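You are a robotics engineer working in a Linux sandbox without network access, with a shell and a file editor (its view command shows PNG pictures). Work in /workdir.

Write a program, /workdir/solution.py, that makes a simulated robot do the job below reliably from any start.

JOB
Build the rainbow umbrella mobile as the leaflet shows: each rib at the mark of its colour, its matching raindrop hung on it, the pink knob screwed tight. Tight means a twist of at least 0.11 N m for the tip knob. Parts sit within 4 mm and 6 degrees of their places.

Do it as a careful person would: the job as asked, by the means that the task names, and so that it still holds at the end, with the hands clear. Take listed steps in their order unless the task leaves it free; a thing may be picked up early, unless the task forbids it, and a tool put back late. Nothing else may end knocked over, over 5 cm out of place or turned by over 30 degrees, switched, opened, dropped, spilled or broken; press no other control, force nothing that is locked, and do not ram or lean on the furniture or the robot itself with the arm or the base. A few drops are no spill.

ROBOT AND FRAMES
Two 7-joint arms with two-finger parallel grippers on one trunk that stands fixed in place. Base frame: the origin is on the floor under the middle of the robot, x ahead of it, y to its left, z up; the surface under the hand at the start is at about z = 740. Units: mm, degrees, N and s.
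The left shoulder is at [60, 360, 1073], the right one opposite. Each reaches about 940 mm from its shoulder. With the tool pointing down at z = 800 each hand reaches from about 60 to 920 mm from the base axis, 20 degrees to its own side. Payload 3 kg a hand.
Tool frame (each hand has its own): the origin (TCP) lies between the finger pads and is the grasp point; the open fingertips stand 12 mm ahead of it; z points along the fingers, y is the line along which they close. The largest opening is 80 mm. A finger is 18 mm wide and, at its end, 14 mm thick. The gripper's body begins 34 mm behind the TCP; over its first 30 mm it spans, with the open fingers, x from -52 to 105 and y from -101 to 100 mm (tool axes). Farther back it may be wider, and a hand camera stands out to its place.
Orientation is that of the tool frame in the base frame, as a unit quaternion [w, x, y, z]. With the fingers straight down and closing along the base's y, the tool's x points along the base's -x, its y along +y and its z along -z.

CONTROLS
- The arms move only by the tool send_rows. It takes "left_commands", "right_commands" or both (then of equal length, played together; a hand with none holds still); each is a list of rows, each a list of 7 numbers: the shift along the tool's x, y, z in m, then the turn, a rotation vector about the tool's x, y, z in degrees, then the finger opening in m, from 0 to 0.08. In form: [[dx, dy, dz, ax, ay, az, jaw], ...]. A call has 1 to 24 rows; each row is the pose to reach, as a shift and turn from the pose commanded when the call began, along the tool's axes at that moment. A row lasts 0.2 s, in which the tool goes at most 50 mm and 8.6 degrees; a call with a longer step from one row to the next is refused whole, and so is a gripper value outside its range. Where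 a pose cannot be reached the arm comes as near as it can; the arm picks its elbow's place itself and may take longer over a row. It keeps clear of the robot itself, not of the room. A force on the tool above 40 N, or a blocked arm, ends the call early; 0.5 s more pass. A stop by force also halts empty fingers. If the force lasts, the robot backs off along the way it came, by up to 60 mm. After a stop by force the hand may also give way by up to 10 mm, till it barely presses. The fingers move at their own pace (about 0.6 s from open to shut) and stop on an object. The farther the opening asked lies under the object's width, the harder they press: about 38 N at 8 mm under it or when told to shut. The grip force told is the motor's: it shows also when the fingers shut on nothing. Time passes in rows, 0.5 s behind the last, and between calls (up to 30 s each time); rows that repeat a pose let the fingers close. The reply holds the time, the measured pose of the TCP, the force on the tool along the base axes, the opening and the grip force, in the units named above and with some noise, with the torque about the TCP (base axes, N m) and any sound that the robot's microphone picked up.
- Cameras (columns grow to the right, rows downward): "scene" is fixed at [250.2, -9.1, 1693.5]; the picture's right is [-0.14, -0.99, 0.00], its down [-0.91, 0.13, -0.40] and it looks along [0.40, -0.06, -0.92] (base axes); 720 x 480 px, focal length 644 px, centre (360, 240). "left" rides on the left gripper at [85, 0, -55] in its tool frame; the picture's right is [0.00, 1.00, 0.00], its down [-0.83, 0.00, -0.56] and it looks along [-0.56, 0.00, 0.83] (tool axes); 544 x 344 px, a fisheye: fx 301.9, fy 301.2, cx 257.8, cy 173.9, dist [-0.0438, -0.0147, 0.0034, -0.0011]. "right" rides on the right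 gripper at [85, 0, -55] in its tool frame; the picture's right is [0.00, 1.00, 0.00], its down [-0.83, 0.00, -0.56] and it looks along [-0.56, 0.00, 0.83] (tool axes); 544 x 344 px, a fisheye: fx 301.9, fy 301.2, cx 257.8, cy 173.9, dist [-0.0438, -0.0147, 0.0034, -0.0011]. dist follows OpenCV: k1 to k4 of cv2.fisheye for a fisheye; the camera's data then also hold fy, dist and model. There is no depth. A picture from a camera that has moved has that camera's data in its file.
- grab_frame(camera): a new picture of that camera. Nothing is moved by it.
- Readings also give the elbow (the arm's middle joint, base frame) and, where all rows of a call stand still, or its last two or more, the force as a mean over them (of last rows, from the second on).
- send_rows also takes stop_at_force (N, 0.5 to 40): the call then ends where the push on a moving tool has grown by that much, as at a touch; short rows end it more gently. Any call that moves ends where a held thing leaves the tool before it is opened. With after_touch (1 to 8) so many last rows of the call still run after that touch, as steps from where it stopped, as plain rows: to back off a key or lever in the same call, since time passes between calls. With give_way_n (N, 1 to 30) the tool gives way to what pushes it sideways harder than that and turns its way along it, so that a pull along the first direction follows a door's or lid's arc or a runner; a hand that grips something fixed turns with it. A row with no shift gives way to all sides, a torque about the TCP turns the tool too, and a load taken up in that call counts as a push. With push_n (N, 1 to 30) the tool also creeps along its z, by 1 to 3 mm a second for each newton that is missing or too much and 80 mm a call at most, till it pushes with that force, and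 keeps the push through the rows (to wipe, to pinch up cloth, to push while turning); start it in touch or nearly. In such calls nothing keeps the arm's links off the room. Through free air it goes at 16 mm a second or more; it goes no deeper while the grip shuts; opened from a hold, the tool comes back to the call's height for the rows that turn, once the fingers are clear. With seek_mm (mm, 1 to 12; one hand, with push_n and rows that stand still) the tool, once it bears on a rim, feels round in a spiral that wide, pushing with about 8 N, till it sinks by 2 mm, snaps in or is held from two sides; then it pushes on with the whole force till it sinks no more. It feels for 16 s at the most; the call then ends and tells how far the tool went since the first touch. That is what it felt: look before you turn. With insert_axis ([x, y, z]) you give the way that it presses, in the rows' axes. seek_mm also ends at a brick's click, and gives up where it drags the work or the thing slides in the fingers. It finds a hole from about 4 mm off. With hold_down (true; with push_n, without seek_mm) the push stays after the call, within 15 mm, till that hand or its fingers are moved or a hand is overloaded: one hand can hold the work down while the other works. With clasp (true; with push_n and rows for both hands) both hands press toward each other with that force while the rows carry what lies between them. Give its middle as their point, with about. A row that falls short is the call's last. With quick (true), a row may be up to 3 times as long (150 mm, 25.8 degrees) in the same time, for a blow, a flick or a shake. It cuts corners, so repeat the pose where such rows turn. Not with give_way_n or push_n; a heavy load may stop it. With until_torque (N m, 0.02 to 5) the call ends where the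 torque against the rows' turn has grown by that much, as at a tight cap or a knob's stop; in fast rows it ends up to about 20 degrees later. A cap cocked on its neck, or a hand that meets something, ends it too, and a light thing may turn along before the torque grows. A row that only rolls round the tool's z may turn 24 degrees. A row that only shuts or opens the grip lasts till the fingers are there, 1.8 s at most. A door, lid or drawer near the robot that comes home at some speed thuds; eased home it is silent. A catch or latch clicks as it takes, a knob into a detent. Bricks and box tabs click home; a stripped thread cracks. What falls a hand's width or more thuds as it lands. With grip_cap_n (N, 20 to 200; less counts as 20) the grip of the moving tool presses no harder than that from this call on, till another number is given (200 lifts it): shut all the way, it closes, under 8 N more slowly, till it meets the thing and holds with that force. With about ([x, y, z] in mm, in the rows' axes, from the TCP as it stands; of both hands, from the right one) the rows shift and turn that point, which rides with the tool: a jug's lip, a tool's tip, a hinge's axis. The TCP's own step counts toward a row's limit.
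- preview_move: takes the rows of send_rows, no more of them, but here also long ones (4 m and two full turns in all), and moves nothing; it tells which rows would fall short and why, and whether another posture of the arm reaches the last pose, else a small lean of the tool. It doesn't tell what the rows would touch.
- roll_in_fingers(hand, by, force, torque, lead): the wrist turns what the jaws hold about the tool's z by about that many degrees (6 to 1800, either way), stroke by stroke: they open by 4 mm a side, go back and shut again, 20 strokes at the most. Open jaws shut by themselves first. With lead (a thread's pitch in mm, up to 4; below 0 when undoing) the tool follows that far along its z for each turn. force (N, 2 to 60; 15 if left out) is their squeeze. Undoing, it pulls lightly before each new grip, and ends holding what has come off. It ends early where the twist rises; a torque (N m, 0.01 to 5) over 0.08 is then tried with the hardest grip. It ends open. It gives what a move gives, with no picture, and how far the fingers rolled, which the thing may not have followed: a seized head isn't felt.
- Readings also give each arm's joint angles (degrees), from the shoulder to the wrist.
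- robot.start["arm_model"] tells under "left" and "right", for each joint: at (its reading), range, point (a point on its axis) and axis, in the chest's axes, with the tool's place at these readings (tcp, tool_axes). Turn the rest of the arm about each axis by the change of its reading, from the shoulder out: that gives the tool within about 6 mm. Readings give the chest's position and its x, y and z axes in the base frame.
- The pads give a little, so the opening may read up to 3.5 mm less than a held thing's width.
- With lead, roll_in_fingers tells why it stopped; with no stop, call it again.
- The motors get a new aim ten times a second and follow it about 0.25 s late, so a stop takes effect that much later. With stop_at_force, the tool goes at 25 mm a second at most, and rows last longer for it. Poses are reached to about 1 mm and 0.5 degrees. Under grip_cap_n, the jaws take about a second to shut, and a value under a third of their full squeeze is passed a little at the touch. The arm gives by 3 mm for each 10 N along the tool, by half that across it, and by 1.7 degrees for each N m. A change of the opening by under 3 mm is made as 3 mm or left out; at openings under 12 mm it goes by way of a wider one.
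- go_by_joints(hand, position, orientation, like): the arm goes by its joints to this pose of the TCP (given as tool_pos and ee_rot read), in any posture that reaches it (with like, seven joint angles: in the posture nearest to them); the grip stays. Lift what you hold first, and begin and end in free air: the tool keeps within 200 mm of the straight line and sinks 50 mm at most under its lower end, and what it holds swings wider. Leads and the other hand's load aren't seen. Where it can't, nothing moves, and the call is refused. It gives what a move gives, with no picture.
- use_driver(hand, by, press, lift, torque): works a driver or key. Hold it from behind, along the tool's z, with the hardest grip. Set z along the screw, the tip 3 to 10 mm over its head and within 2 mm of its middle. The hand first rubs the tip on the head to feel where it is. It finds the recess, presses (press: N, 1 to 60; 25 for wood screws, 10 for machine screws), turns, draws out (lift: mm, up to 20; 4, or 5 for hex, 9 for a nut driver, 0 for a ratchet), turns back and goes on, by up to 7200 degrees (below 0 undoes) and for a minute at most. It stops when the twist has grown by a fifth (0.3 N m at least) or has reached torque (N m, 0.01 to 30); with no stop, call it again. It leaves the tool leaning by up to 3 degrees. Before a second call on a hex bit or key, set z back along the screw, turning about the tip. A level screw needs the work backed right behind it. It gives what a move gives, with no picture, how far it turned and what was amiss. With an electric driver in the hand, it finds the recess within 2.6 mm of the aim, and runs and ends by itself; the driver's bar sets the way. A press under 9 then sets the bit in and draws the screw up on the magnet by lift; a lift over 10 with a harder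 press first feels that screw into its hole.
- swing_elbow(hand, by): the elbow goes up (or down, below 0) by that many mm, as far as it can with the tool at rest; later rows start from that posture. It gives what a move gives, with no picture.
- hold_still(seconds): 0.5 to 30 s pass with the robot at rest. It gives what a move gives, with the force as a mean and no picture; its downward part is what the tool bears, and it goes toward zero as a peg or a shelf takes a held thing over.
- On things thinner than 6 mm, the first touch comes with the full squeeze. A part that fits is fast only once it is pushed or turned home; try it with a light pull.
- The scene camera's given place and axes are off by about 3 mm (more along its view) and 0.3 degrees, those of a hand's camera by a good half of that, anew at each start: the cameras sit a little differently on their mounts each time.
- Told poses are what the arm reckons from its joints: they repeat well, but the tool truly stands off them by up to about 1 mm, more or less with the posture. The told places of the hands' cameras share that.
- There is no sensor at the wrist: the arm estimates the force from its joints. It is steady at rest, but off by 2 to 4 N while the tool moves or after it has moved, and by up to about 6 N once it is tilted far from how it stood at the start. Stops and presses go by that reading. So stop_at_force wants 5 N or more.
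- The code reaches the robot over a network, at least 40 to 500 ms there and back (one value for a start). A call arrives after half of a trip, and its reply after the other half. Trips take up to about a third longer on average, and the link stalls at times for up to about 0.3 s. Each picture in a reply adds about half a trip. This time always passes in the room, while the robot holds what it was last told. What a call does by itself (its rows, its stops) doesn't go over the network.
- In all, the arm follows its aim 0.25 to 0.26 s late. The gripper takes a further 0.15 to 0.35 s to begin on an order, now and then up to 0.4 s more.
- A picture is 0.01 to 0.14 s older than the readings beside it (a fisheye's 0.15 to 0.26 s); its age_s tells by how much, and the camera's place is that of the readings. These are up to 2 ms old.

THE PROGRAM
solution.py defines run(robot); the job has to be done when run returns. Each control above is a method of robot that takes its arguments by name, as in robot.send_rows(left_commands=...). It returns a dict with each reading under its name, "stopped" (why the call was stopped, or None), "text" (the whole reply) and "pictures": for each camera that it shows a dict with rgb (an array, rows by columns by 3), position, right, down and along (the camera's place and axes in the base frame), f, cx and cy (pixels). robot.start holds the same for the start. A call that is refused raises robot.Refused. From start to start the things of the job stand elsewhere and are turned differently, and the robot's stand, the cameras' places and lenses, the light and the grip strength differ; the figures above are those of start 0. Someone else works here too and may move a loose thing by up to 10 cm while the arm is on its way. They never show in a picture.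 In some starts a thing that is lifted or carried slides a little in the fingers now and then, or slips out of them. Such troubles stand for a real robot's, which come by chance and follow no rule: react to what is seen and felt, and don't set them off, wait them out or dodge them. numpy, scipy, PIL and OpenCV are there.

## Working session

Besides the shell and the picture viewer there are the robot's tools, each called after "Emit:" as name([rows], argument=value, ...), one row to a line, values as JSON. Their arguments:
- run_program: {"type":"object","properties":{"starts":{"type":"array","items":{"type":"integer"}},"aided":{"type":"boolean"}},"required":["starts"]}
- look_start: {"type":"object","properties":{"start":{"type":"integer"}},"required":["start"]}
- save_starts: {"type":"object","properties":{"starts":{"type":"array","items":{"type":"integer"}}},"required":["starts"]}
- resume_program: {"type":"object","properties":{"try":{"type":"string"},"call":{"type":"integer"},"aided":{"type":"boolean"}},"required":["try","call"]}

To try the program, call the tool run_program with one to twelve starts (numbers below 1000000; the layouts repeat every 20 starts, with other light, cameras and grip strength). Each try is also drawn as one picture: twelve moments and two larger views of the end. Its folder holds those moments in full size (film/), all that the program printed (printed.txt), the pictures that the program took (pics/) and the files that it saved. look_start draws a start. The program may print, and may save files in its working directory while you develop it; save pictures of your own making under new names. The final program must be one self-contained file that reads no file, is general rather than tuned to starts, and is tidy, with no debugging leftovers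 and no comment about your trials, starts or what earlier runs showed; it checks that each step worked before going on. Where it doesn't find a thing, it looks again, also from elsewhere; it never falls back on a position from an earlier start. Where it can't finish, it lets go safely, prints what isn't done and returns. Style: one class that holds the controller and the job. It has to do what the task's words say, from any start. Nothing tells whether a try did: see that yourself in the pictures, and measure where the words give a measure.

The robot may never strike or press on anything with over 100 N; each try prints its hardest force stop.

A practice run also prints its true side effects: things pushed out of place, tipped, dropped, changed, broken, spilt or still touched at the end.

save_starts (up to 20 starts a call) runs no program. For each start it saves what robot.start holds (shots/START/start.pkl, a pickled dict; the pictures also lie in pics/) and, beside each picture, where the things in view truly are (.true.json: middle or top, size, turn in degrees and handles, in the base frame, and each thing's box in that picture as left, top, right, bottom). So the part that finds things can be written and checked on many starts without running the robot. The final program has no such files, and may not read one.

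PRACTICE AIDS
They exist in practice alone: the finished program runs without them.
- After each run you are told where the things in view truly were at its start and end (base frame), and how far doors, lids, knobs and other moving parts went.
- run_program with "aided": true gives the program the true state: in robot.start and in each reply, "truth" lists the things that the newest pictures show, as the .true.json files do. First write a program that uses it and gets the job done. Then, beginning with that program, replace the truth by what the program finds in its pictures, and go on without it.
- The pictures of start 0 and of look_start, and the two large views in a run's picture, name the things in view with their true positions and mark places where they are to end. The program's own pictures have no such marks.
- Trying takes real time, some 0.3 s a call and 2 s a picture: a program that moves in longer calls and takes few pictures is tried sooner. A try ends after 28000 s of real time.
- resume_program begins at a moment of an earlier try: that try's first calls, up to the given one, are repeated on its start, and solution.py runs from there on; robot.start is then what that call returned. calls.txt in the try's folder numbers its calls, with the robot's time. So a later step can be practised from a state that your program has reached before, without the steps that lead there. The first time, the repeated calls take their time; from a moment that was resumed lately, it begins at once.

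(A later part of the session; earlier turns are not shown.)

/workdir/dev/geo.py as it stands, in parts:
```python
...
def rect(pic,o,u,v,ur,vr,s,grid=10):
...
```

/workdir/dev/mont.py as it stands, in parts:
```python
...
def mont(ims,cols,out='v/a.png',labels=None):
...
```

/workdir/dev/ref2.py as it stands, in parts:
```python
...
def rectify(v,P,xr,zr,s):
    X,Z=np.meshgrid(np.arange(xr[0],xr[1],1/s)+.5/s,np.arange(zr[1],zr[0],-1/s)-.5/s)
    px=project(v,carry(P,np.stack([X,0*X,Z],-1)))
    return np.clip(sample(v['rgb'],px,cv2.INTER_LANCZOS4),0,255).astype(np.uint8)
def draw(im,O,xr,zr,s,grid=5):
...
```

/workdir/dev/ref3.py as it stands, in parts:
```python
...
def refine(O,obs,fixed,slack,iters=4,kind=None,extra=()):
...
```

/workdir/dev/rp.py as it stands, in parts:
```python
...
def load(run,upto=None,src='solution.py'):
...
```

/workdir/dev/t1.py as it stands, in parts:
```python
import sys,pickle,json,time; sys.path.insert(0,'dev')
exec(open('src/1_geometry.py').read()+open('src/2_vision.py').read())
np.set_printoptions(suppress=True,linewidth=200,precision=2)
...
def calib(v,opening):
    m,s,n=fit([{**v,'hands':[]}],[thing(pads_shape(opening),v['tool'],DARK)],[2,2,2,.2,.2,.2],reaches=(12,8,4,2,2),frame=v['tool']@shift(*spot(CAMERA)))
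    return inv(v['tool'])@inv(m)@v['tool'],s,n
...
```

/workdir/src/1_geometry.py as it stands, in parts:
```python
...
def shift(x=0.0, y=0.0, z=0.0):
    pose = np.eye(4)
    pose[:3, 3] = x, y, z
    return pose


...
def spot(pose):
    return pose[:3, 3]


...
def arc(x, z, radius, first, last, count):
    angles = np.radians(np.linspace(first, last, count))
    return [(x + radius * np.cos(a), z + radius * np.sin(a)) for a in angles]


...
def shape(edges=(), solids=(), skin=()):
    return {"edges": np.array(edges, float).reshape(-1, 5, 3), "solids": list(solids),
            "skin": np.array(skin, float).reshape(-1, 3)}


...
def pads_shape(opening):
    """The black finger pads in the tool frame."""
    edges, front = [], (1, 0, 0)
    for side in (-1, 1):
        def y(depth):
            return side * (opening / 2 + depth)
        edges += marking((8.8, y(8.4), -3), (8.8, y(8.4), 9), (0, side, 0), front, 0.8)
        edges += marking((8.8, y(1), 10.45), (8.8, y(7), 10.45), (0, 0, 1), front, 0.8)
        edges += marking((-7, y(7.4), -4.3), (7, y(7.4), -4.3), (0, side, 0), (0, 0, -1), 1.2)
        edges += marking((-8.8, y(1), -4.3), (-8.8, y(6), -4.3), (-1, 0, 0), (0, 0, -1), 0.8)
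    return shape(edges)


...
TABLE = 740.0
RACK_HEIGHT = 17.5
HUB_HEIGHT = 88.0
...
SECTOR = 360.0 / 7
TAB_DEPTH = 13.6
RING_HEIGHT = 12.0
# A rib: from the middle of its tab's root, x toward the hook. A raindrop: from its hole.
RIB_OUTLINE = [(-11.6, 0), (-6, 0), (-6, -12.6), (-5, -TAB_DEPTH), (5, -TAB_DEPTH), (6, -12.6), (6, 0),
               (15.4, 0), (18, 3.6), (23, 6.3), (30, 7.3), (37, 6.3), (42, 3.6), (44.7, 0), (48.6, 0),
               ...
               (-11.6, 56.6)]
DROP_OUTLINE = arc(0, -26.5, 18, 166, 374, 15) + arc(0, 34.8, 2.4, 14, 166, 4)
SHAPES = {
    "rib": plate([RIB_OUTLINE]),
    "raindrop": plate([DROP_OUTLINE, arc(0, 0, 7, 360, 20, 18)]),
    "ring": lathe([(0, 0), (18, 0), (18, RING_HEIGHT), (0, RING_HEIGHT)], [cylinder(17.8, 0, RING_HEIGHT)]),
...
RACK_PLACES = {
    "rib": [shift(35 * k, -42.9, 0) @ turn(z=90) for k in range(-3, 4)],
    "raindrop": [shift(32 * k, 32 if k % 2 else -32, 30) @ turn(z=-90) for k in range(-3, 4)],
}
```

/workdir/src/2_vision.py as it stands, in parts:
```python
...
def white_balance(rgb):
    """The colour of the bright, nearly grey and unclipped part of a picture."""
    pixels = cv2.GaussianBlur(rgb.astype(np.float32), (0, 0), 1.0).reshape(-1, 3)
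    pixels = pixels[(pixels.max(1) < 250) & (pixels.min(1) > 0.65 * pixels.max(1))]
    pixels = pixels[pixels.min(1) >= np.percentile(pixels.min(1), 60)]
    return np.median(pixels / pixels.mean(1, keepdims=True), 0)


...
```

```bash
cd /workdir && python3 - <<'EOF'
p='src/1_geometry.py'; s=open(p).read()
a=s.index('RIB_OUTLINE = '); b=s.index('DROP_OUTLINE = ')
s=s[:a]+'''RIB_OUTLINE = [(-12, 0), (-6, 0), (-6, -12.6), (-4.6, -TAB_DEPTH), (4.6, -TAB_DEPTH), (6, -12.6), (6, 0),
               (15.4, 0), (18.5, 3.7), (23.2, 6.7), (30, 8.1), (37.3, 7.2), (43, 4.3), (46.4, 0), (49.3, 0),
               (52, 3.4), (57.4, 5.1), (63, 3.9), (66.8, 0), (91.9, 0), (93, 3), (89, 8.4), (86.4, 8.5),
               (85.4, 5), (75.8, 5), (73.4, 13), (70.2, 19.7), (65.2, 26.6), (60.1, 32), (49.9, 39.9),
               (39.6, 45.6), (29.4, 49.9), (19.2, 53), (9, 55.4), (-1.3, 57.1), (-12, 58)]
'''+s[b:]
s=s.replace('TAB_DEPTH = 13.6','TAB_DEPTH = 14.0').replace('y(8.4)','y(9.4)').replace('y(7.4)','y(8.3)').replace('(8.8, y(1), 10.45), (8.8, y(7), 10.45)','(8.8, y(2), 10.45), (8.8, y(8), 10.45)').replace('(-8.8, y(1), -4.3), (-8.8, y(6), -4.3)','(-8.8, y(2), -4.3), (-8.8, y(7), -4.3)')
s=s.replace('RACK_HEIGHT = 17.5','RACK_HEIGHT = 17.0').replace('-42.9, 0)','-42.5, 0)')
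open(p,'w').write(s)
EOF
cat > dev/ref5.py <<'EOF'
import sys; sys.path.insert(0,'dev')
from ref3 import *
obs=[]; tones=[2,6,3,0,4,1,5]
for run in ('runs/002_start0','runs/004_start0','runs/004_start20','runs/004_start40'):
    S=pickle.load(open(run+'/shots.pkl','rb')); R=[s for s in S if s['cam']=='right']
    wb=white_balance(R[0]['rgb']); r0=[s for s in R if s['read']['right_grip_width']>79][0]; M,_,_=calib(mk(r0,wb=wb),80)
    for s in R:
        if 'drop' in s['tag'] or 'pend' in s['tag']:
            print(run,s['tag'],np.round(s['position']),np.round(s['along'],2))
            obs.append(dict(v=mk(s,s['read']['right_grip_width'],M,wb),parts=[(shift(600,-255,757)@P,t) for P,t in zip(RACK_PLACES['raindrop'],tones)],slack=[2,2,2,.2,.2,.3]))
O=np.array(arc(0,-26.5,18,166,374,11)+[(10,7),(2.6,36),(1.2,37.8),(-1.2,37.8),(-2.6,36),(-10,7)])
O=refine(O,obs,[(k,a) for k in range(2,9) for a in (0,1)],None,4,extra=[arc(0,0,7,360,20,18)])
print([tuple(map(float,p)) for p in O.round(1)])
for o in obs: print(spot(o['parts'][3][0]).round(1),end=' ')
xr,zr,s=(-22,22),(-34,42),8; ims=[]
for o in obs[:4]:
    for k in (0,1): ims.append(draw(rectify(o['v'],o['parts'][k][0],xr,zr,s),[O,arc(0,0,7,360,20,18)],xr,zr,s))
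mont(ims,4)
EOF
python3 dev/ref5.py
```

```text
runs/002_start0 drop [ 358. -241.  880.] [ 0.87  0.01 -0.5 ]
runs/002_start0 drop [ 409. -240.  935.] [ 0.57 -0.   -0.82]
runs/002_start0 drop [ 544. -256.  973.] [ 0.09  0.   -1.  ]
runs/002_start0 drop [ 429. -348.  936.] [ 0.46  0.54 -0.7 ]
runs/002_start0 drop [ 347. -223.  874.] [ 0.56 -0.   -0.83]
runs/002_start0 drop [356. -90. 874.] [ 0.56  0.   -0.83]
runs/002_start0 drop [309. -90. 860.] [ 0.77 -0.   -0.64]
runs/004_start0 drops [ 521. -309.  955.] [-0.    0.56 -0.83]
runs/004_start0 drops [ 601. -372.  934.] [ 0.    0.56 -0.83]
runs/004_start0 drops [ 601. -341. 1054.] [-0.    0.57 -0.82]
runs/004_start20 drops [ 520. -309.  955.] [ 0.    0.56 -0.83]
runs/004_start20 drops [ 600. -372.  934.] [-0.    0.56 -0.83]
runs/004_start20 drops [ 600. -341. 1055.] [ 0.    0.56 -0.83]
runs/004_start40 drops [ 520. -307.  955.] [ 0.    0.56 -0.83]
runs/004_start40 drops [ 601. -372.  934.] [-0.    0.57 -0.82]
runs/004_start40 drops [ 600. -339. 1055.] [ 0.    0.56 -0.83]
0 1.32 0.23 [np.float64(0.7), np.float64(0.7), np.float64(0.79), np.float64(0.71), np.float64(0.57), np.float64(0.6), np.float64(0.67), np.float64(0.8), np.float64(0.77), np.float64(0.79), np.float64(0.79), np.float64(0.78), np.float64(0.82), np.float64(0.8), np.float64(0.78), np.float64(0.84)]
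1 0.3 0.19 [np.float64(0.7), np.float64(0.73), np.float64(0.79), np.float64(0.71), np.float64(0.57), np.float64(0.61), np.float64(0.65), np.float64(0.8), np.float64(0.77), np.float64(0.78), np.float64(0.79), np.float64(0.78), np.float64(0.81), np.float64(0.8), np.float64(0.77), np.float64(0.83)]
2 0.21 0.18 [np.float64(0.7), np.float64(0.72), np.float64(0.78), np.float64(0.73), np.float64(0.6), np.float64(0.6), np.float64(0.66), np.float64(0.8), np.float64(0.77), np.float64(0.78), np.float64(0.79), np.float64(0.79), np.float64(0.81), np.float64(0.8), np.float64(0.76), np.float64(0.83)]
3 0.22 0.18 [np.float64(0.7), np.float64(0.72), np.float64(0.78), np.float64(0.72), np.float64(0.6), np.float64(0.61), np.float64(0.66), np.float64(0.8), np.float64(0.77), np.float64(0.78), np.float64(0.79), np.float64(0.79), np.float64(0.82), np.float64(0.8), np.float64(0.77), np.float64(0.84)]
[(-17.4, -23.1), (-18.0, -26.9), (-15.9, -34.8), (-11.9, -40.0), (-6.4, -43.3), (-0.0, -44.5), (6.4, -43.3), (11.9, -40.0), (15.9, -34.8), (18.1, -27.6), (17.0, -21.8), (9.9, 7.0), (2.7, 36.1), (1.0, 38.4), (-1.5, 37.6), (-2.6, 36.4), (-9.9, 7.0)]
[ 601.4 -285.6  785.3] [ 600.1 -286.8  785.5] [ 599.6 -287.7  786.8] [ 600.7 -286.8  785.1] [ 601.3 -286.5  785.9] [ 601.5 -286.3  785.3] [ 602.6 -287.   784.9] [ 601.2 -287.1  786. ] [ 600.8 -287.3  786. ] [ 601.  -288.6  785.7] [ 600.6 -287.5  786.8] [ 599.7 -287.1  787.4] [ 599.4 -288.8  786.4] [ 600.9 -285.8  787. ] [ 601.4 -286.1  787. ] [ 600.7 -286.4  786.3] 
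```

View /workdir/v/a.png

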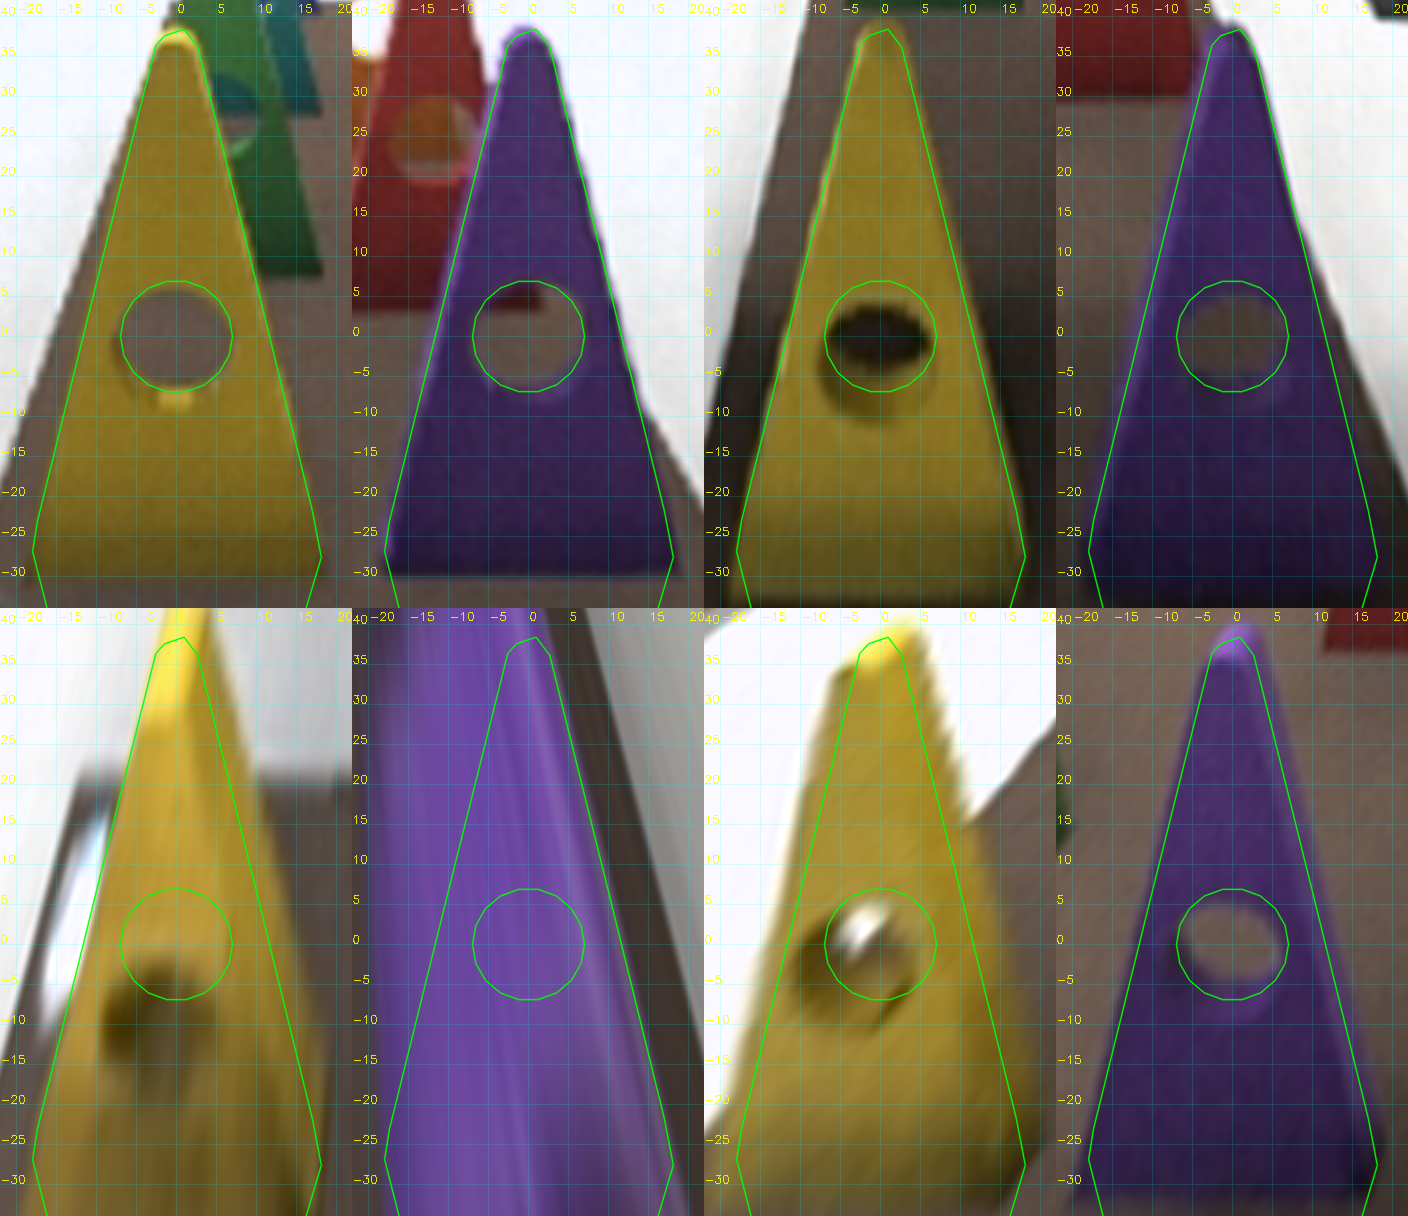

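```bash
cd /workdir && python3 - <<'EOF'
p='src/1_geometry.py'; s=open(p).read()
s=s.replace("DROP_OUTLINE = arc(0, -26.5, 18, 166, 374, 15) + arc(0, 34.8, 2.4, 14, 166, 4)","DROP_OUTLINE = arc(0, -27, 18, 166, 374, 19) + arc(0, 35.5, 2.7, 14, 166, 4)").replace("arc(0, 0, 7, 360, 20, 18)","arc(0, 0, 7.3, 360, 20, 18)")
open(p,'w').write(s)
EOF
cat > dev/lay.py <<'EOF'
import sys,json,pickle,glob; sys.path.insert(0,'dev')
from geo import *; from mont import *
def layout(s):
    T={}
    for f in glob.glob(f'shots/{s%20}/pics/*.true.json'):
        for t in json.load(open(f))['things']: T.setdefault(t['name'],set()).add((*t['centre'],t['yaw']))
    R=np.array(list(T['umbrella rib'])); P=np.array(list(T['raindrop pendant']))
    rx=600+50*round((R[:,0].mean()-600)/50); oy=R[0,1]-183
    return rx,oy,list(T['mobile stand'])[0],list(T.get('crown ring',[(0,0,0,0)]))[0]
if __name__=='__main__':
  ims=[];lab=[]
  for s in range(20):
    d=pickle.load(open(f'shots/{s}/start.pkl','rb')); rx,oy,st,rg=layout(s); print(s,rx,oy,st,rg)
    im=rect(d['pictures']['scene'],[rx,oy,740],[0,-1,0],[1,0,0],(-320,520),(-230,330),0.45,grid=0)
    for x in (-200,105,206): cv2.line(im,(0,int((330-x)*.45)),(im.shape[1],int((330-x)*.45)),(0,255,0),1)
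    for y in (158,-287,-223): cv2.line(im,(int((320-y)*.45),0),(int((320-y)*.45),im.shape[0]),(0,255,0),1)
    ims.append(im); lab.append(s)
  mont(ims,4,labels=lab)
EOF
python3 dev/lay.py
```

```text
0 600 0.0 (576.0, -27.0, 824.0, 145.0) (430.0, -223.0, 746.0, -35.0)
1 600 0.0 (661.0, -86.0, 824.0, 44.0) (567.0, 61.0, 746.0, 117.0)
2 650 -100.0 (694.0, -203.0, 824.0, -7.0) (623.0, -30.0, 746.0, -62.0)
3 650 0.0 (729.0, -33.0, 824.0, 63.0) (520.0, 54.0, 746.0, -22.0)
4 550 -50.0 (531.0, -134.0, 824.0, -175.0) (412.0, 1.0, 746.0, -65.0)
5 600 0.0 (622.0, -4.0, 824.0, -161.0) (760.0, 34.0, 746.0, 20.0)
6 600 0.0 (696.0, -31.0, 824.0, 31.0) (470.0, -44.0, 746.0, 167.0)
7 700 -50.0 (665.0, -96.0, 824.0, 156.0) (538.0, -11.0, 746.0, 65.0)
8 600 0.0 (625.0, -15.0, 824.0, 160.0) (758.0, -37.0, 746.0, 47.0)
9 650 0.0 (647.0, -72.0, 824.0, 136.0) (797.0, 50.0, 746.0, -55.0)
10 600 0.0 (548.0, -39.0, 824.0, -90.0) (717.0, -6.0, 746.0, 170.0)
11 600 0.0 (556.0, -75.0, 824.0, 172.0) (627.0, 65.0, 746.0, -19.0)
12 650 -50.0 (712.0, -132.0, 824.0, 129.0) (687.0, 16.0, 746.0, 177.0)
13 600 0.0 (628.0, -20.0, 824.0, -137.0) (469.0, -105.0, 746.0, 127.0)
14 650 -100.0 (689.0, -94.0, 824.0, -5.0) (802.0, -105.0, 746.0, 159.0)
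15 600 0.0 (657.0, -74.0, 824.0, 6.0) (538.0, -47.0, 746.0, -62.0)
16 650 -100.0 (754.0, -96.0, 824.0, -39.0) (484.0, 7.0, 746.0, 149.0)
17 650 -100.0 (741.0, -150.0, 824.0, 129.0) (567.0, -41.0, 746.0, 124.0)
18 600 0.0 (598.0, -37.0, 824.0, 115.0) (445.0, -251.0, 746.0, -168.0)
19 600 0.0 (648.0, -16.0, 824.0, 94.0) (433.0, -221.0, 746.0, 72.0)
```

View /workdir/v/a.png

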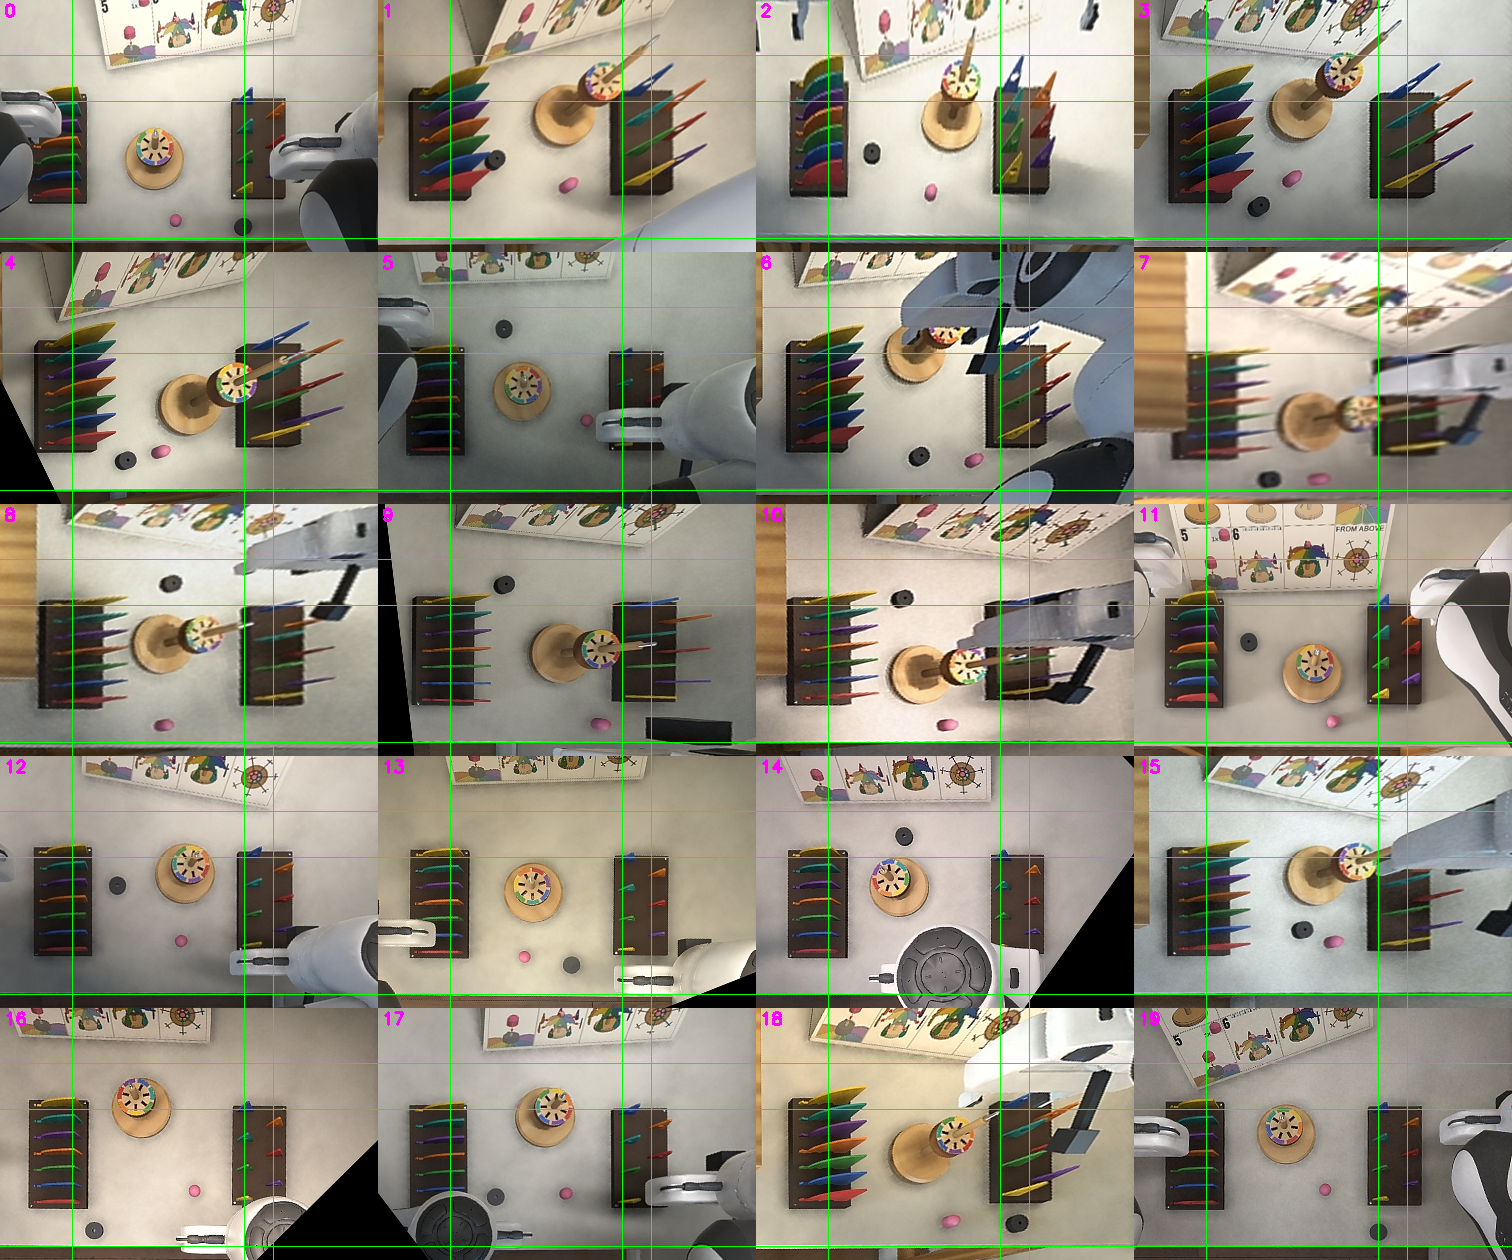

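```bash
cd /workdir && cat src/1_geometry.py && cat src/3_job.py
```

```text
"""Builds the rainbow umbrella mobile: ribs, crown ring, knob, raindrops.

Everything is found with the two hand cameras. Outline models of the parts are fitted to the
edges in the pictures, first coarsely from above and then from close by before each grip and
each placing. Poses are 4 x 4 matrices; units are mm, degrees, N and s.
"""
import cv2
import numpy as np
from numpy.linalg import inv, norm
from scipy.optimize import linear_sum_assignment
from scipy.spatial.transform import Rotation


# ------------------------------------------------------------------ poses

def shift(x=0.0, y=0.0, z=0.0):
    pose = np.eye(4)
    pose[:3, 3] = x, y, z
    return pose


def turn(x=0.0, y=0.0, z=0.0):
    """The pose turned by the rotation vector x, y, z."""
    pose = np.eye(4)
    pose[:3, :3] = Rotation.from_rotvec([x, y, z], degrees=True).as_matrix()
    return pose


def twist(step):
    return shift(*step[:3]) @ turn(*step[3:])


def untwist(pose):
    return np.r_[pose[:3, 3], Rotation.from_matrix(pose[:3, :3]).as_rotvec(degrees=True)]


def carry(pose, points):
    return np.asarray(points, float) @ pose[:3, :3].T + pose[:3, 3]


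def spot(pose):
    return pose[:3, 3]


def bearing(vector):
    return np.degrees(np.arctan2(vector[1], vector[0]))


def wrap(angle, middle=0.0):
    return (angle - middle + 180.0) % 360.0 - 180.0 + middle


def lean(pose):
    """The angle between a pose's z and the vertical."""
    return np.degrees(np.arccos(np.clip(abs(pose[2, 2]), 0.0, 1.0)))


def unit(vectors):
    return vectors / np.maximum(norm(vectors, axis=-1, keepdims=True), 1e-9)


def arc(x, z, radius, first, last, count):
    angles = np.radians(np.linspace(first, last, count))
    return [(x + radius * np.cos(a), z + radius * np.sin(a)) for a in angles]


DOWN = turn(y=180.0)        # fingers down, hand camera toward the robot


# ------------------------------------------------------------------ shapes
# A shape has edge samples (point, tangent, the normals of the two faces that meet there and
# the outward direction), solids that hide what lies behind them, and points on its skin.

def shape(edges=(), solids=(), skin=()):
    return {"edges": np.array(edges, float).reshape(-1, 5, 3), "solids": list(solids),
            "skin": np.array(skin, float).reshape(-1, 3)}


def box(low, high):
    """A solid: its pose, its corners and no outline."""
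    return np.eye(4), np.minimum(low, high), np.maximum(low, high), None


def prism(loops, half, pose=np.eye(4)):
    """A solid with an outline in x and z (four cells a mm) that reaches `half` along y."""
    low, high = np.min(loops[0], 0), np.max(loops[0], 0)
    cells = np.zeros(np.ceil((high - low)[::-1] * 4 + 1).astype(int), np.uint8)
    cv2.fillPoly(cells, [np.int32(np.round((np.array(p) - low) * 4)) for p in loops], 1)
    return pose, np.array([low[0], -half, low[1]]), np.array([high[0], half, high[1]]), cells


def cylinder(radius, bottom, top):
    return prism([arc(0, 0, radius, 0, 360, 33)], (top - bottom) / 2,
                 shift(z=(top + bottom) / 2) @ turn(x=90))


def along(a, b, step):
    """Points on a line, each in the middle of a piece about `step` long."""
    a, b = np.array(a, float), np.array(b, float)
    count = max(1, round(norm(b - a) / step))
    return [a + (b - a) * (k + 0.5) / count for k in range(count)]


def marking(a, b, outward, facing, step=1.5):
    """Edge samples of a line that shows wherever it isn't hidden."""
    tangent, facing = unit(np.subtract(b, a)), np.array(facing, float)
    return [(p, tangent, facing, -facing, outward) for p in along(a, b, step)]


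def plate(loops, half=2.0):
    """A flat part: an outline (counterclockwise) with holes (clockwise) in x and z."""
    edges, y = [], np.array([0.0, 1.0, 0.0])
    for loop in loops:
        corners = np.array([(x, 0.0, z) for x, z in loop])
        tangents = unit(np.roll(corners, -1, 0) - corners)
        walls = np.cross(y, tangents)
        for k, (a, b) in enumerate(zip(corners, np.roll(corners, -1, 0))):
            for p in along(a, b, 2.0):
                edges += [(p + side * half * y, tangents[k], walls[k], side * y, walls[k] + side * y)
                          for side in (-1, 1)]
            if walls[k] @ tangents[k - 1] > 0.05:
                edges += [(a + part * half * y, y, walls[k - 1], walls[k], walls[k - 1] + walls[k])
                          for part in (-0.45, -0.15, 0.15, 0.45)]
    skin = np.array([edge[0] for edge in edges])[::3]
    return shape(edges, [prism(loops, half)], skin)


def lathe(profile, solids, facets=48):
    """A round part: a profile (radius, height), counterclockwise, turned about z."""
    edges, corners = [], np.array([(r, 0.0, z) for r, z in profile])
    tangents = unit(np.diff(corners, axis=0))
    walls = np.cross([0.0, 1.0, 0.0], tangents)
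    before, after = turn(z=-180 / facets), turn(z=180 / facets)
    for k, wall in enumerate(walls):
        edges += [(p, tangents[k], carry(before, wall), carry(after, wall), wall)
                  for p in along(corners[k], corners[k + 1], 1.5)]
        if k:
            edges.append((corners[k], (0, 1, 0), walls[k - 1], wall, walls[k - 1] + wall))
    edges = np.concatenate([carry(turn(z=360 * k / facets), edges) for k in range(facets)])
    return shape(edges, solids, edges[::7, 0])


def hub_shape():
    """The stand, from the middle of its hub's top; x points at the red mark."""
    up, edges, tones = (0, 0, 1), [], []
    inner, outer, half = SLOT_RADIUS - 6.6, SLOT_RADIUS + 6.6, 2.75
    slot = marking((inner, -1.5, 0), (inner, 1.5, 0), (-1, 0, 0), up, 1.0)
    mark = []
    for side in (-1, 1):
        slot += marking((inner + 1, side * half, 0), (outer - 1, side * half, 0), (0, side, 0), up)
        mark += list(carry(turn(z=side * 21.75), marking((30, 0, 0), (36, 0, 0), (0, side, 0), up)))
    for angle in (-19, -16, -13, -10, 10, 13, 16, 19):
        mark += list(carry(turn(z=angle), marking((28.7, -1, 0), (28.7, 1, 0), (-1, 0, 0), up, 2)))
    for k in range(7):
        edges += list(carry(turn(z=k * SECTOR), slot + mark))
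        tones += [DARK] * len(slot) + [k] * len(mark)
    drums = [(65, -88, -74), (38, -16, -0.5), (7, 0, POST_TOP), (2.5, POST_TOP, STUD_TOP)]
    skin = [(x, y, top) for radius, _, top in drums for x, y in arc(0, 0, radius, 0, 345, 24)]
    return {**shape(edges, [cylinder(*drum) for drum in drums[1:]], skin), "tones": np.array(tones)}


def pads_shape(opening):
    """The black finger pads in the tool frame."""
    edges, front = [], (1, 0, 0)
    for side in (-1, 1):
        def y(depth):
            return side * (opening / 2 + depth)
        edges += marking((8.8, y(9.4), -3), (8.8, y(9.4), 9), (0, side, 0), front, 0.8)
        edges += marking((8.8, y(2), 10.45), (8.8, y(8), 10.45), (0, 0, 1), front, 0.8)
        edges += marking((-7, y(8.3), -4.3), (7, y(8.3), -4.3), (0, side, 0), (0, 0, -1), 1.2)
        edges += marking((-8.8, y(2), -4.3), (-8.8, y(7), -4.3), (-1, 0, 0), (0, 0, -1), 0.8)
    return shape(edges)


def hand_shape(opening):
    """The gripper with its camera, as boxes in the tool frame."""
    solids = [box((-27, -102, -130), (27, 102, -34)), box((-53, -22, -130), (0, 22, -42)),
              box((-56, -56, -260), (56, 56, -105))]
    for side in (-1, 1):
        gap = side * opening / 2
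        solids += [box((-9.5, gap, -5), (9.5, gap + side * 14.5, 12.5)),
                   box((-10, gap + side * 7, -12), (10, gap + side * 20, -3)),
                   box((-11.5, gap + side * 10, -36), (11.5, gap + side * 26, -12))]
    return shape(solids=solids + [box((30, -19, -110), (106, 19, -38))])


def rack_shape(length, width):
    x, y = np.meshgrid(np.linspace(-length / 2, length / 2, 25), np.linspace(-width / 2, width / 2, 13))
    return shape(solids=[box((-length / 2, -width / 2, -RACK_HEIGHT), (length / 2, width / 2, 0))],
                 skin=np.stack([x, y, 0 * x], -1))


COLOURS = ("red", "orange", "yellow", "green", "teal", "blue", "purple")   # round the hub
HUES = np.array([1.0, 25.0, 48.0, 117.0, 178.0, 222.0, 268.0, 338.0])      # these and pink
PINK, DARK = 7, 8

TABLE = 740.0
RACK_HEIGHT = 17.0
HUB_HEIGHT = 88.0
POST_TOP, STUD_TOP = 56.6, 78.0         # over the hub
SLOT_RADIUS = 20.75
SECTOR = 360.0 / 7
TAB_DEPTH = 14.0
RING_HEIGHT = 12.0

# A rib: from the middle of its tab's root, x toward the hook. A raindrop: from its hole.
RIB_OUTLINE = [(-12, 0), (-6, 0), (-6, -12.6), (-4.6, -TAB_DEPTH), (4.6, -TAB_DEPTH), (6, -12.6), (6, 0),
               (15.4, 0), (18.5, 3.7), (23.2, 6.7), (30, 8.1), (37.3, 7.2), (43, 4.3), (46.4, 0), (49.3, 0),
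               (52, 3.4), (57.4, 5.1), (63, 3.9), (66.8, 0), (91.9, 0), (93, 3), (89, 8.4), (86.4, 8.5),
               (85.4, 5), (75.8, 5), (73.4, 13), (70.2, 19.7), (65.2, 26.6), (60.1, 32), (49.9, 39.9),
               (39.6, 45.6), (29.4, 49.9), (19.2, 53), (9, 55.4), (-1.3, 57.1), (-12, 58)]
DROP_OUTLINE = arc(0, -27, 18, 166, 374, 19) + arc(0, 35.5, 2.7, 14, 166, 4)
SHAPES = {
    "rib": plate([RIB_OUTLINE]),
    "raindrop": plate([DROP_OUTLINE, arc(0, 0, 7.3, 360, 20, 18)]),
    "ring": lathe([(0, 0), (18, 0), (18, RING_HEIGHT), (0, RING_HEIGHT)], [cylinder(17.8, 0, RING_HEIGHT)]),
    "knob": lathe([(0, 0), (12.8, 0), (12.8, 15.5), (11.7, 18.8), (9.2, 21.8), (5, 23.9), (0, 24.6)],
                  [cylinder(12.6, 0, 15.5), cylinder(9, 15.5, 21.5)]),
    "stand": hub_shape(),
    "rib rack": rack_shape(234, 124),
    "raindrop rack": rack_shape(213, 114),
}
# Where the parts stand in their racks, from the middle of the rack's top.
RACK_PLACES = {
    "rib": [shift(35 * k, -42.5, 0) @ turn(z=90) for k in range(-3, 4)],
    "raindrop": [shift(32 * k, 32 if k % 2 else -32, 30) @ turn(z=-90) for k in range(-3, 4)],
}


# ------------------------------------------------------------------ the job

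HANDS = ("left", "right")
SIDE = {"left": 1.0, "right": -1.0}
CARRY_HEIGHT = 1000.0
RIB_GRIP = shift(24.0, 0.0, 43.0) @ turn(x=180)         # the tool in the part's frame
DROP_GRIP = shift(0.0, 0.0, 36.0) @ turn(x=180)
DROP_LEAN = 15.0


class Trouble(Exception):
    """A step did not work."""


def slot_pose(stand, colour):
    return stand @ turn(z=colour * SECTOR) @ shift(x=SLOT_RADIUS)


class MobileBuilder:
    def __init__(self, robot):
        self.robot = robot
        self.readings = dict(robot.start)
        self.aim = {hand: self.tool(hand) for hand in HANDS}
        self.opening = {hand: 80.0 for hand in HANDS}
        self.mount = {hand: np.eye(4) for hand in HANDS}
        self.white = {}
        self.things = {}
        self.held = {}
        self.mounted = ["stand"]

    # -------------------------------------------------------------- moving

    def tool(self, hand):
        w, x, y, z = self.readings[hand + "_ee_rot"]
        pose = shift(*self.readings[hand + "_tool_pos"])
        pose[:3, :3] = Rotation.from_quat([x, y, z, w]).as_matrix()
        return pose

    def width(self, hand):
        return self.readings[hand + "_grip_width"]

    def call(self, control, **arguments):
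        reply = getattr(self.robot, control)(**arguments)
        self.readings.update(reply)
        for hand, (name, grip) in self.held.items():
            self.things[name]["pose"] = self.tool(hand) @ inv(grip)
        return reply

    def azimuth(self, hand, pose):
        return bearing(spot(pose)[:2] - [60.0, 360.0 * SIDE[hand]])

    def yaw(self, hand, pose):
        """The hand's turn about the vertical, counted within the wrist's range."""
        return wrap(bearing(pose[:3, 1]) - 90.0, self.azimuth(hand, pose) - 57.0 * SIDE[hand])

    def send(self, hand, poses, **options):
        """Plays poses as rows; tells whether they all ran."""
        rows = [[*(step[:3] / 1000), *step[3:], self.opening[hand] / 1000]
                for step in (untwist(inv(self.aim[hand]) @ pose) for pose in poses)]
        reply = self.call("send_rows", **{hand + "_commands": np.array(rows).tolist()}, **options)
        miss = untwist(inv(poses[-1]) @ self.tool(hand))
        there = not reply["stopped"] and norm(miss[:3]) < 9.0 and norm(miss[3:]) < 3.0
        self.aim[hand] = poses[-1] if there else self.tool(hand)
        return there

    def move(self, hand, goal, speed=220.0, rest=1, **options):
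        """A straight move that eases in and out; tells whether it got there."""
        start = self.aim[hand]
        swing = self.yaw(hand, goal) - self.yaw(hand, start)
        tilt = untwist(inv(start) @ turn(z=-swing) @ goal)[3:]
        way = spot(goal) - spot(start)
        length = max(norm(way) / (0.2 * speed), (abs(swing) + norm(tilt)) / 8.2, 0.01)
        calls = int(np.ceil(length / 18))
        count = int(np.ceil(length / calls + 1.6))
        pace = np.minimum(np.minimum(np.arange(1, count + 1), np.arange(count, 0, -1)) / 2.5, 1.0)
        for k in range(calls):
            poses = [shift(*(spot(start) + part * way)) @ turn(z=part * swing) @ shift(*-spot(start))
                     @ start @ turn(*(part * tilt)) for part in (k + np.cumsum(pace) / pace.sum()) / calls]
            if not self.send(hand, poses + poses[-1:] * rest * (k == calls - 1), **options):
                return False
        return True

    def go(self, hand, goal, **options):
        if not self.move(hand, goal, **options):
            raise Trouble(f"the {hand} hand did not get where it should")

    def travel(self, hand, goal):
        """Up, across and down."""
        height = max(CARRY_HEIGHT, goal[2, 3])
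        for pose in (self.aim[hand], goal):
            if pose[2, 3] < height - 1 and (pose is goal or pose[2, 3] < CARRY_HEIGHT - 1):
                self.go(hand, shift(z=(height if pose is goal else CARRY_HEIGHT) - pose[2, 3]) @ pose, rest=0)
        self.go(hand, goal, rest=2)

    def set_fingers(self, hand, opening, **options):
        self.opening[hand] = opening
        self.send(hand, [self.aim[hand]] * 3, **options)

    def grip(self, hand, name):
        self.set_fingers(hand, 0.0)
        self.held[hand] = name, inv(self.things[name]["pose"]) @ self.tool(hand)

    def release(self, hand, opening):
        self.held.pop(hand, None)
        self.set_fingers(hand, opening)

    def tool_for(self, hand, pose):
        """Where the tool has to be for the part that it holds to be at `pose`."""
        return pose @ self.held[hand][1]

    def park(self, hand):
        self.travel(hand, shift(420.0, 380.0 * SIDE[hand], 1080.0) @ DOWN)

    # -------------------------------------------------------------- seeing

    def look(self, hand):
        picture = self.call("grab_frame", camera=hand)["pictures"][hand]
        u, _, v = np.linalg.svd(np.array([picture["right"], picture["down"], picture["along"]]).T)
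        told = shift(*picture["position"])
        told[:3, :3] = u @ v
        tool = told @ inv(CAMERA)
        if hand not in self.white:
            self.white[hand] = white_balance(picture["rgb"])
        return {"rgb": (picture["rgb"] / self.white[hand]).astype(np.float32),
                "pose": tool @ self.mount[hand] @ CAMERA, "tool": tool, "hand": hand,
                "opening": self.width(hand), "focal": np.array([picture["f"], picture["fy"]]),
                "centre": np.array([picture["cx"], picture["cy"]]) - 0.5, "dist": list(picture["dist"]),
                "hands": [thing(hand_shape(self.width(h)), self.tool(h)) for h in HANDS]}

    def calibrate(self, hand, views):
        """Finds how the camera sits on the hand from the finger pads in its pictures."""
        own = [{**view, "pose": CAMERA, "hands": []} for view in views]
        motion, share, _ = fit(own, [thing(pads_shape(views[0]["opening"]), np.eye(4), DARK)],
                               [2, 2, 2, 0.2, 0.2, 0.2], reaches=(12, 8, 4, 2, 2), frame=shift(*spot(CAMERA)))
        if share < 0.5:
            raise Trouble(f"the {hand} camera does not show its fingers")
        self.mount[hand] = inv(motion)
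        for view in views:
            view["pose"] = view["tool"] @ self.mount[hand] @ CAMERA

    def locate(self, views, names, slack, moving=None, **options):
        """Fits known things to the views; gives the share of their outline that was found."""
        items = [self.things[name] for name in names]
        others = [item for name, item in self.things.items() if name not in names]
        motion, share, _ = fit(views, items, slack, others, **options)
        if share > 0.4:
            for name in moving or names:
                self.things[name]["pose"] = motion @ self.things[name]["pose"]
        return share

    def level(self, name, height, moving=None):
        """Sets a thing upright at the height at which it stands on the table."""
        pose = self.things[name]["pose"]
        motion = shift(*spot(pose)[:2], height) @ turn(z=bearing(pose[:3, 0])) @ inv(pose)
        for key in moving or [name]:
            self.things[key]["pose"] = motion @ self.things[key]["pose"]

    def find_rack(self, views, kind):
        best = 0.0, None, None
        for guess in rack_guesses(views, SHAPES[kind + " rack"]):
            parts = [thing(SHAPES[kind], guess @ place) for place in RACK_PLACES[kind]]
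            votes = np.array([face_tones(views, part, [p for p in parts if p is not part]) for part in parts])
            for part, tone in zip(parts, linear_sum_assignment(-votes)[1]):
                part["tone"] = tone
            motion, share, _ = fit(views, parts, [6, 6, 1, 0.1, 0.1, 3], reaches=(8, 6, 4, 3, 2), frame=guess)
            if share > best[0]:
                best = share, motion @ guess, [{**part, "pose": motion @ part["pose"]} for part in parts]
        share, rack, parts = best
        if share > 0.4:
            self.things[kind + " rack"] = thing(SHAPES[kind + " rack"], rack)
            self.things.update({f"{COLOURS[part['tone']]} {kind}": part for part in parts})
        return share > 0.4

    def find_loose(self, views, name):
        guesses, tone = {"stand": (stand_guesses, None), "ring": (ring_guesses, DARK),
                         "knob": (knob_guesses, PINK)}[name]
        others = [item for key, item in self.things.items() if key != name]
        best = 0, None
        for guess in guesses(views):
            motion, share, found = fit(views, [thing(SHAPES[name], guess, tone)],
                                       [6, 6, 1, 0.1, 0.1, 6 if name == "stand" else 0.1], others)
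            if share > 0.5 and found > best[0]:
                best = found, motion @ guess
        if best[0]:
            self.things[name] = thing(SHAPES[name], best[1], tone)
        return best[0] > 0

    def survey(self):
        views = []
        for hand, y in (("left", 110.0), ("right", -230.0)):
            own = []
            for x, tilt in ((540.0, 0.0), (620.0, 28.0)):
                self.travel(hand, shift(x, y, 1060.0) @ turn(y=tilt) @ DOWN)
                own.append(self.look(hand))
            self.calibrate(hand, own)
            views += own
            self.park(hand)
        for kind in ("rib", "raindrop"):
            if not self.find_rack(views, kind):
                raise Trouble(f"the {kind}s were not found")
        for name in ("stand", "ring", "knob"):
            if not self.find_loose(views, name):
                raise Trouble(f"the {name} was not found")
```

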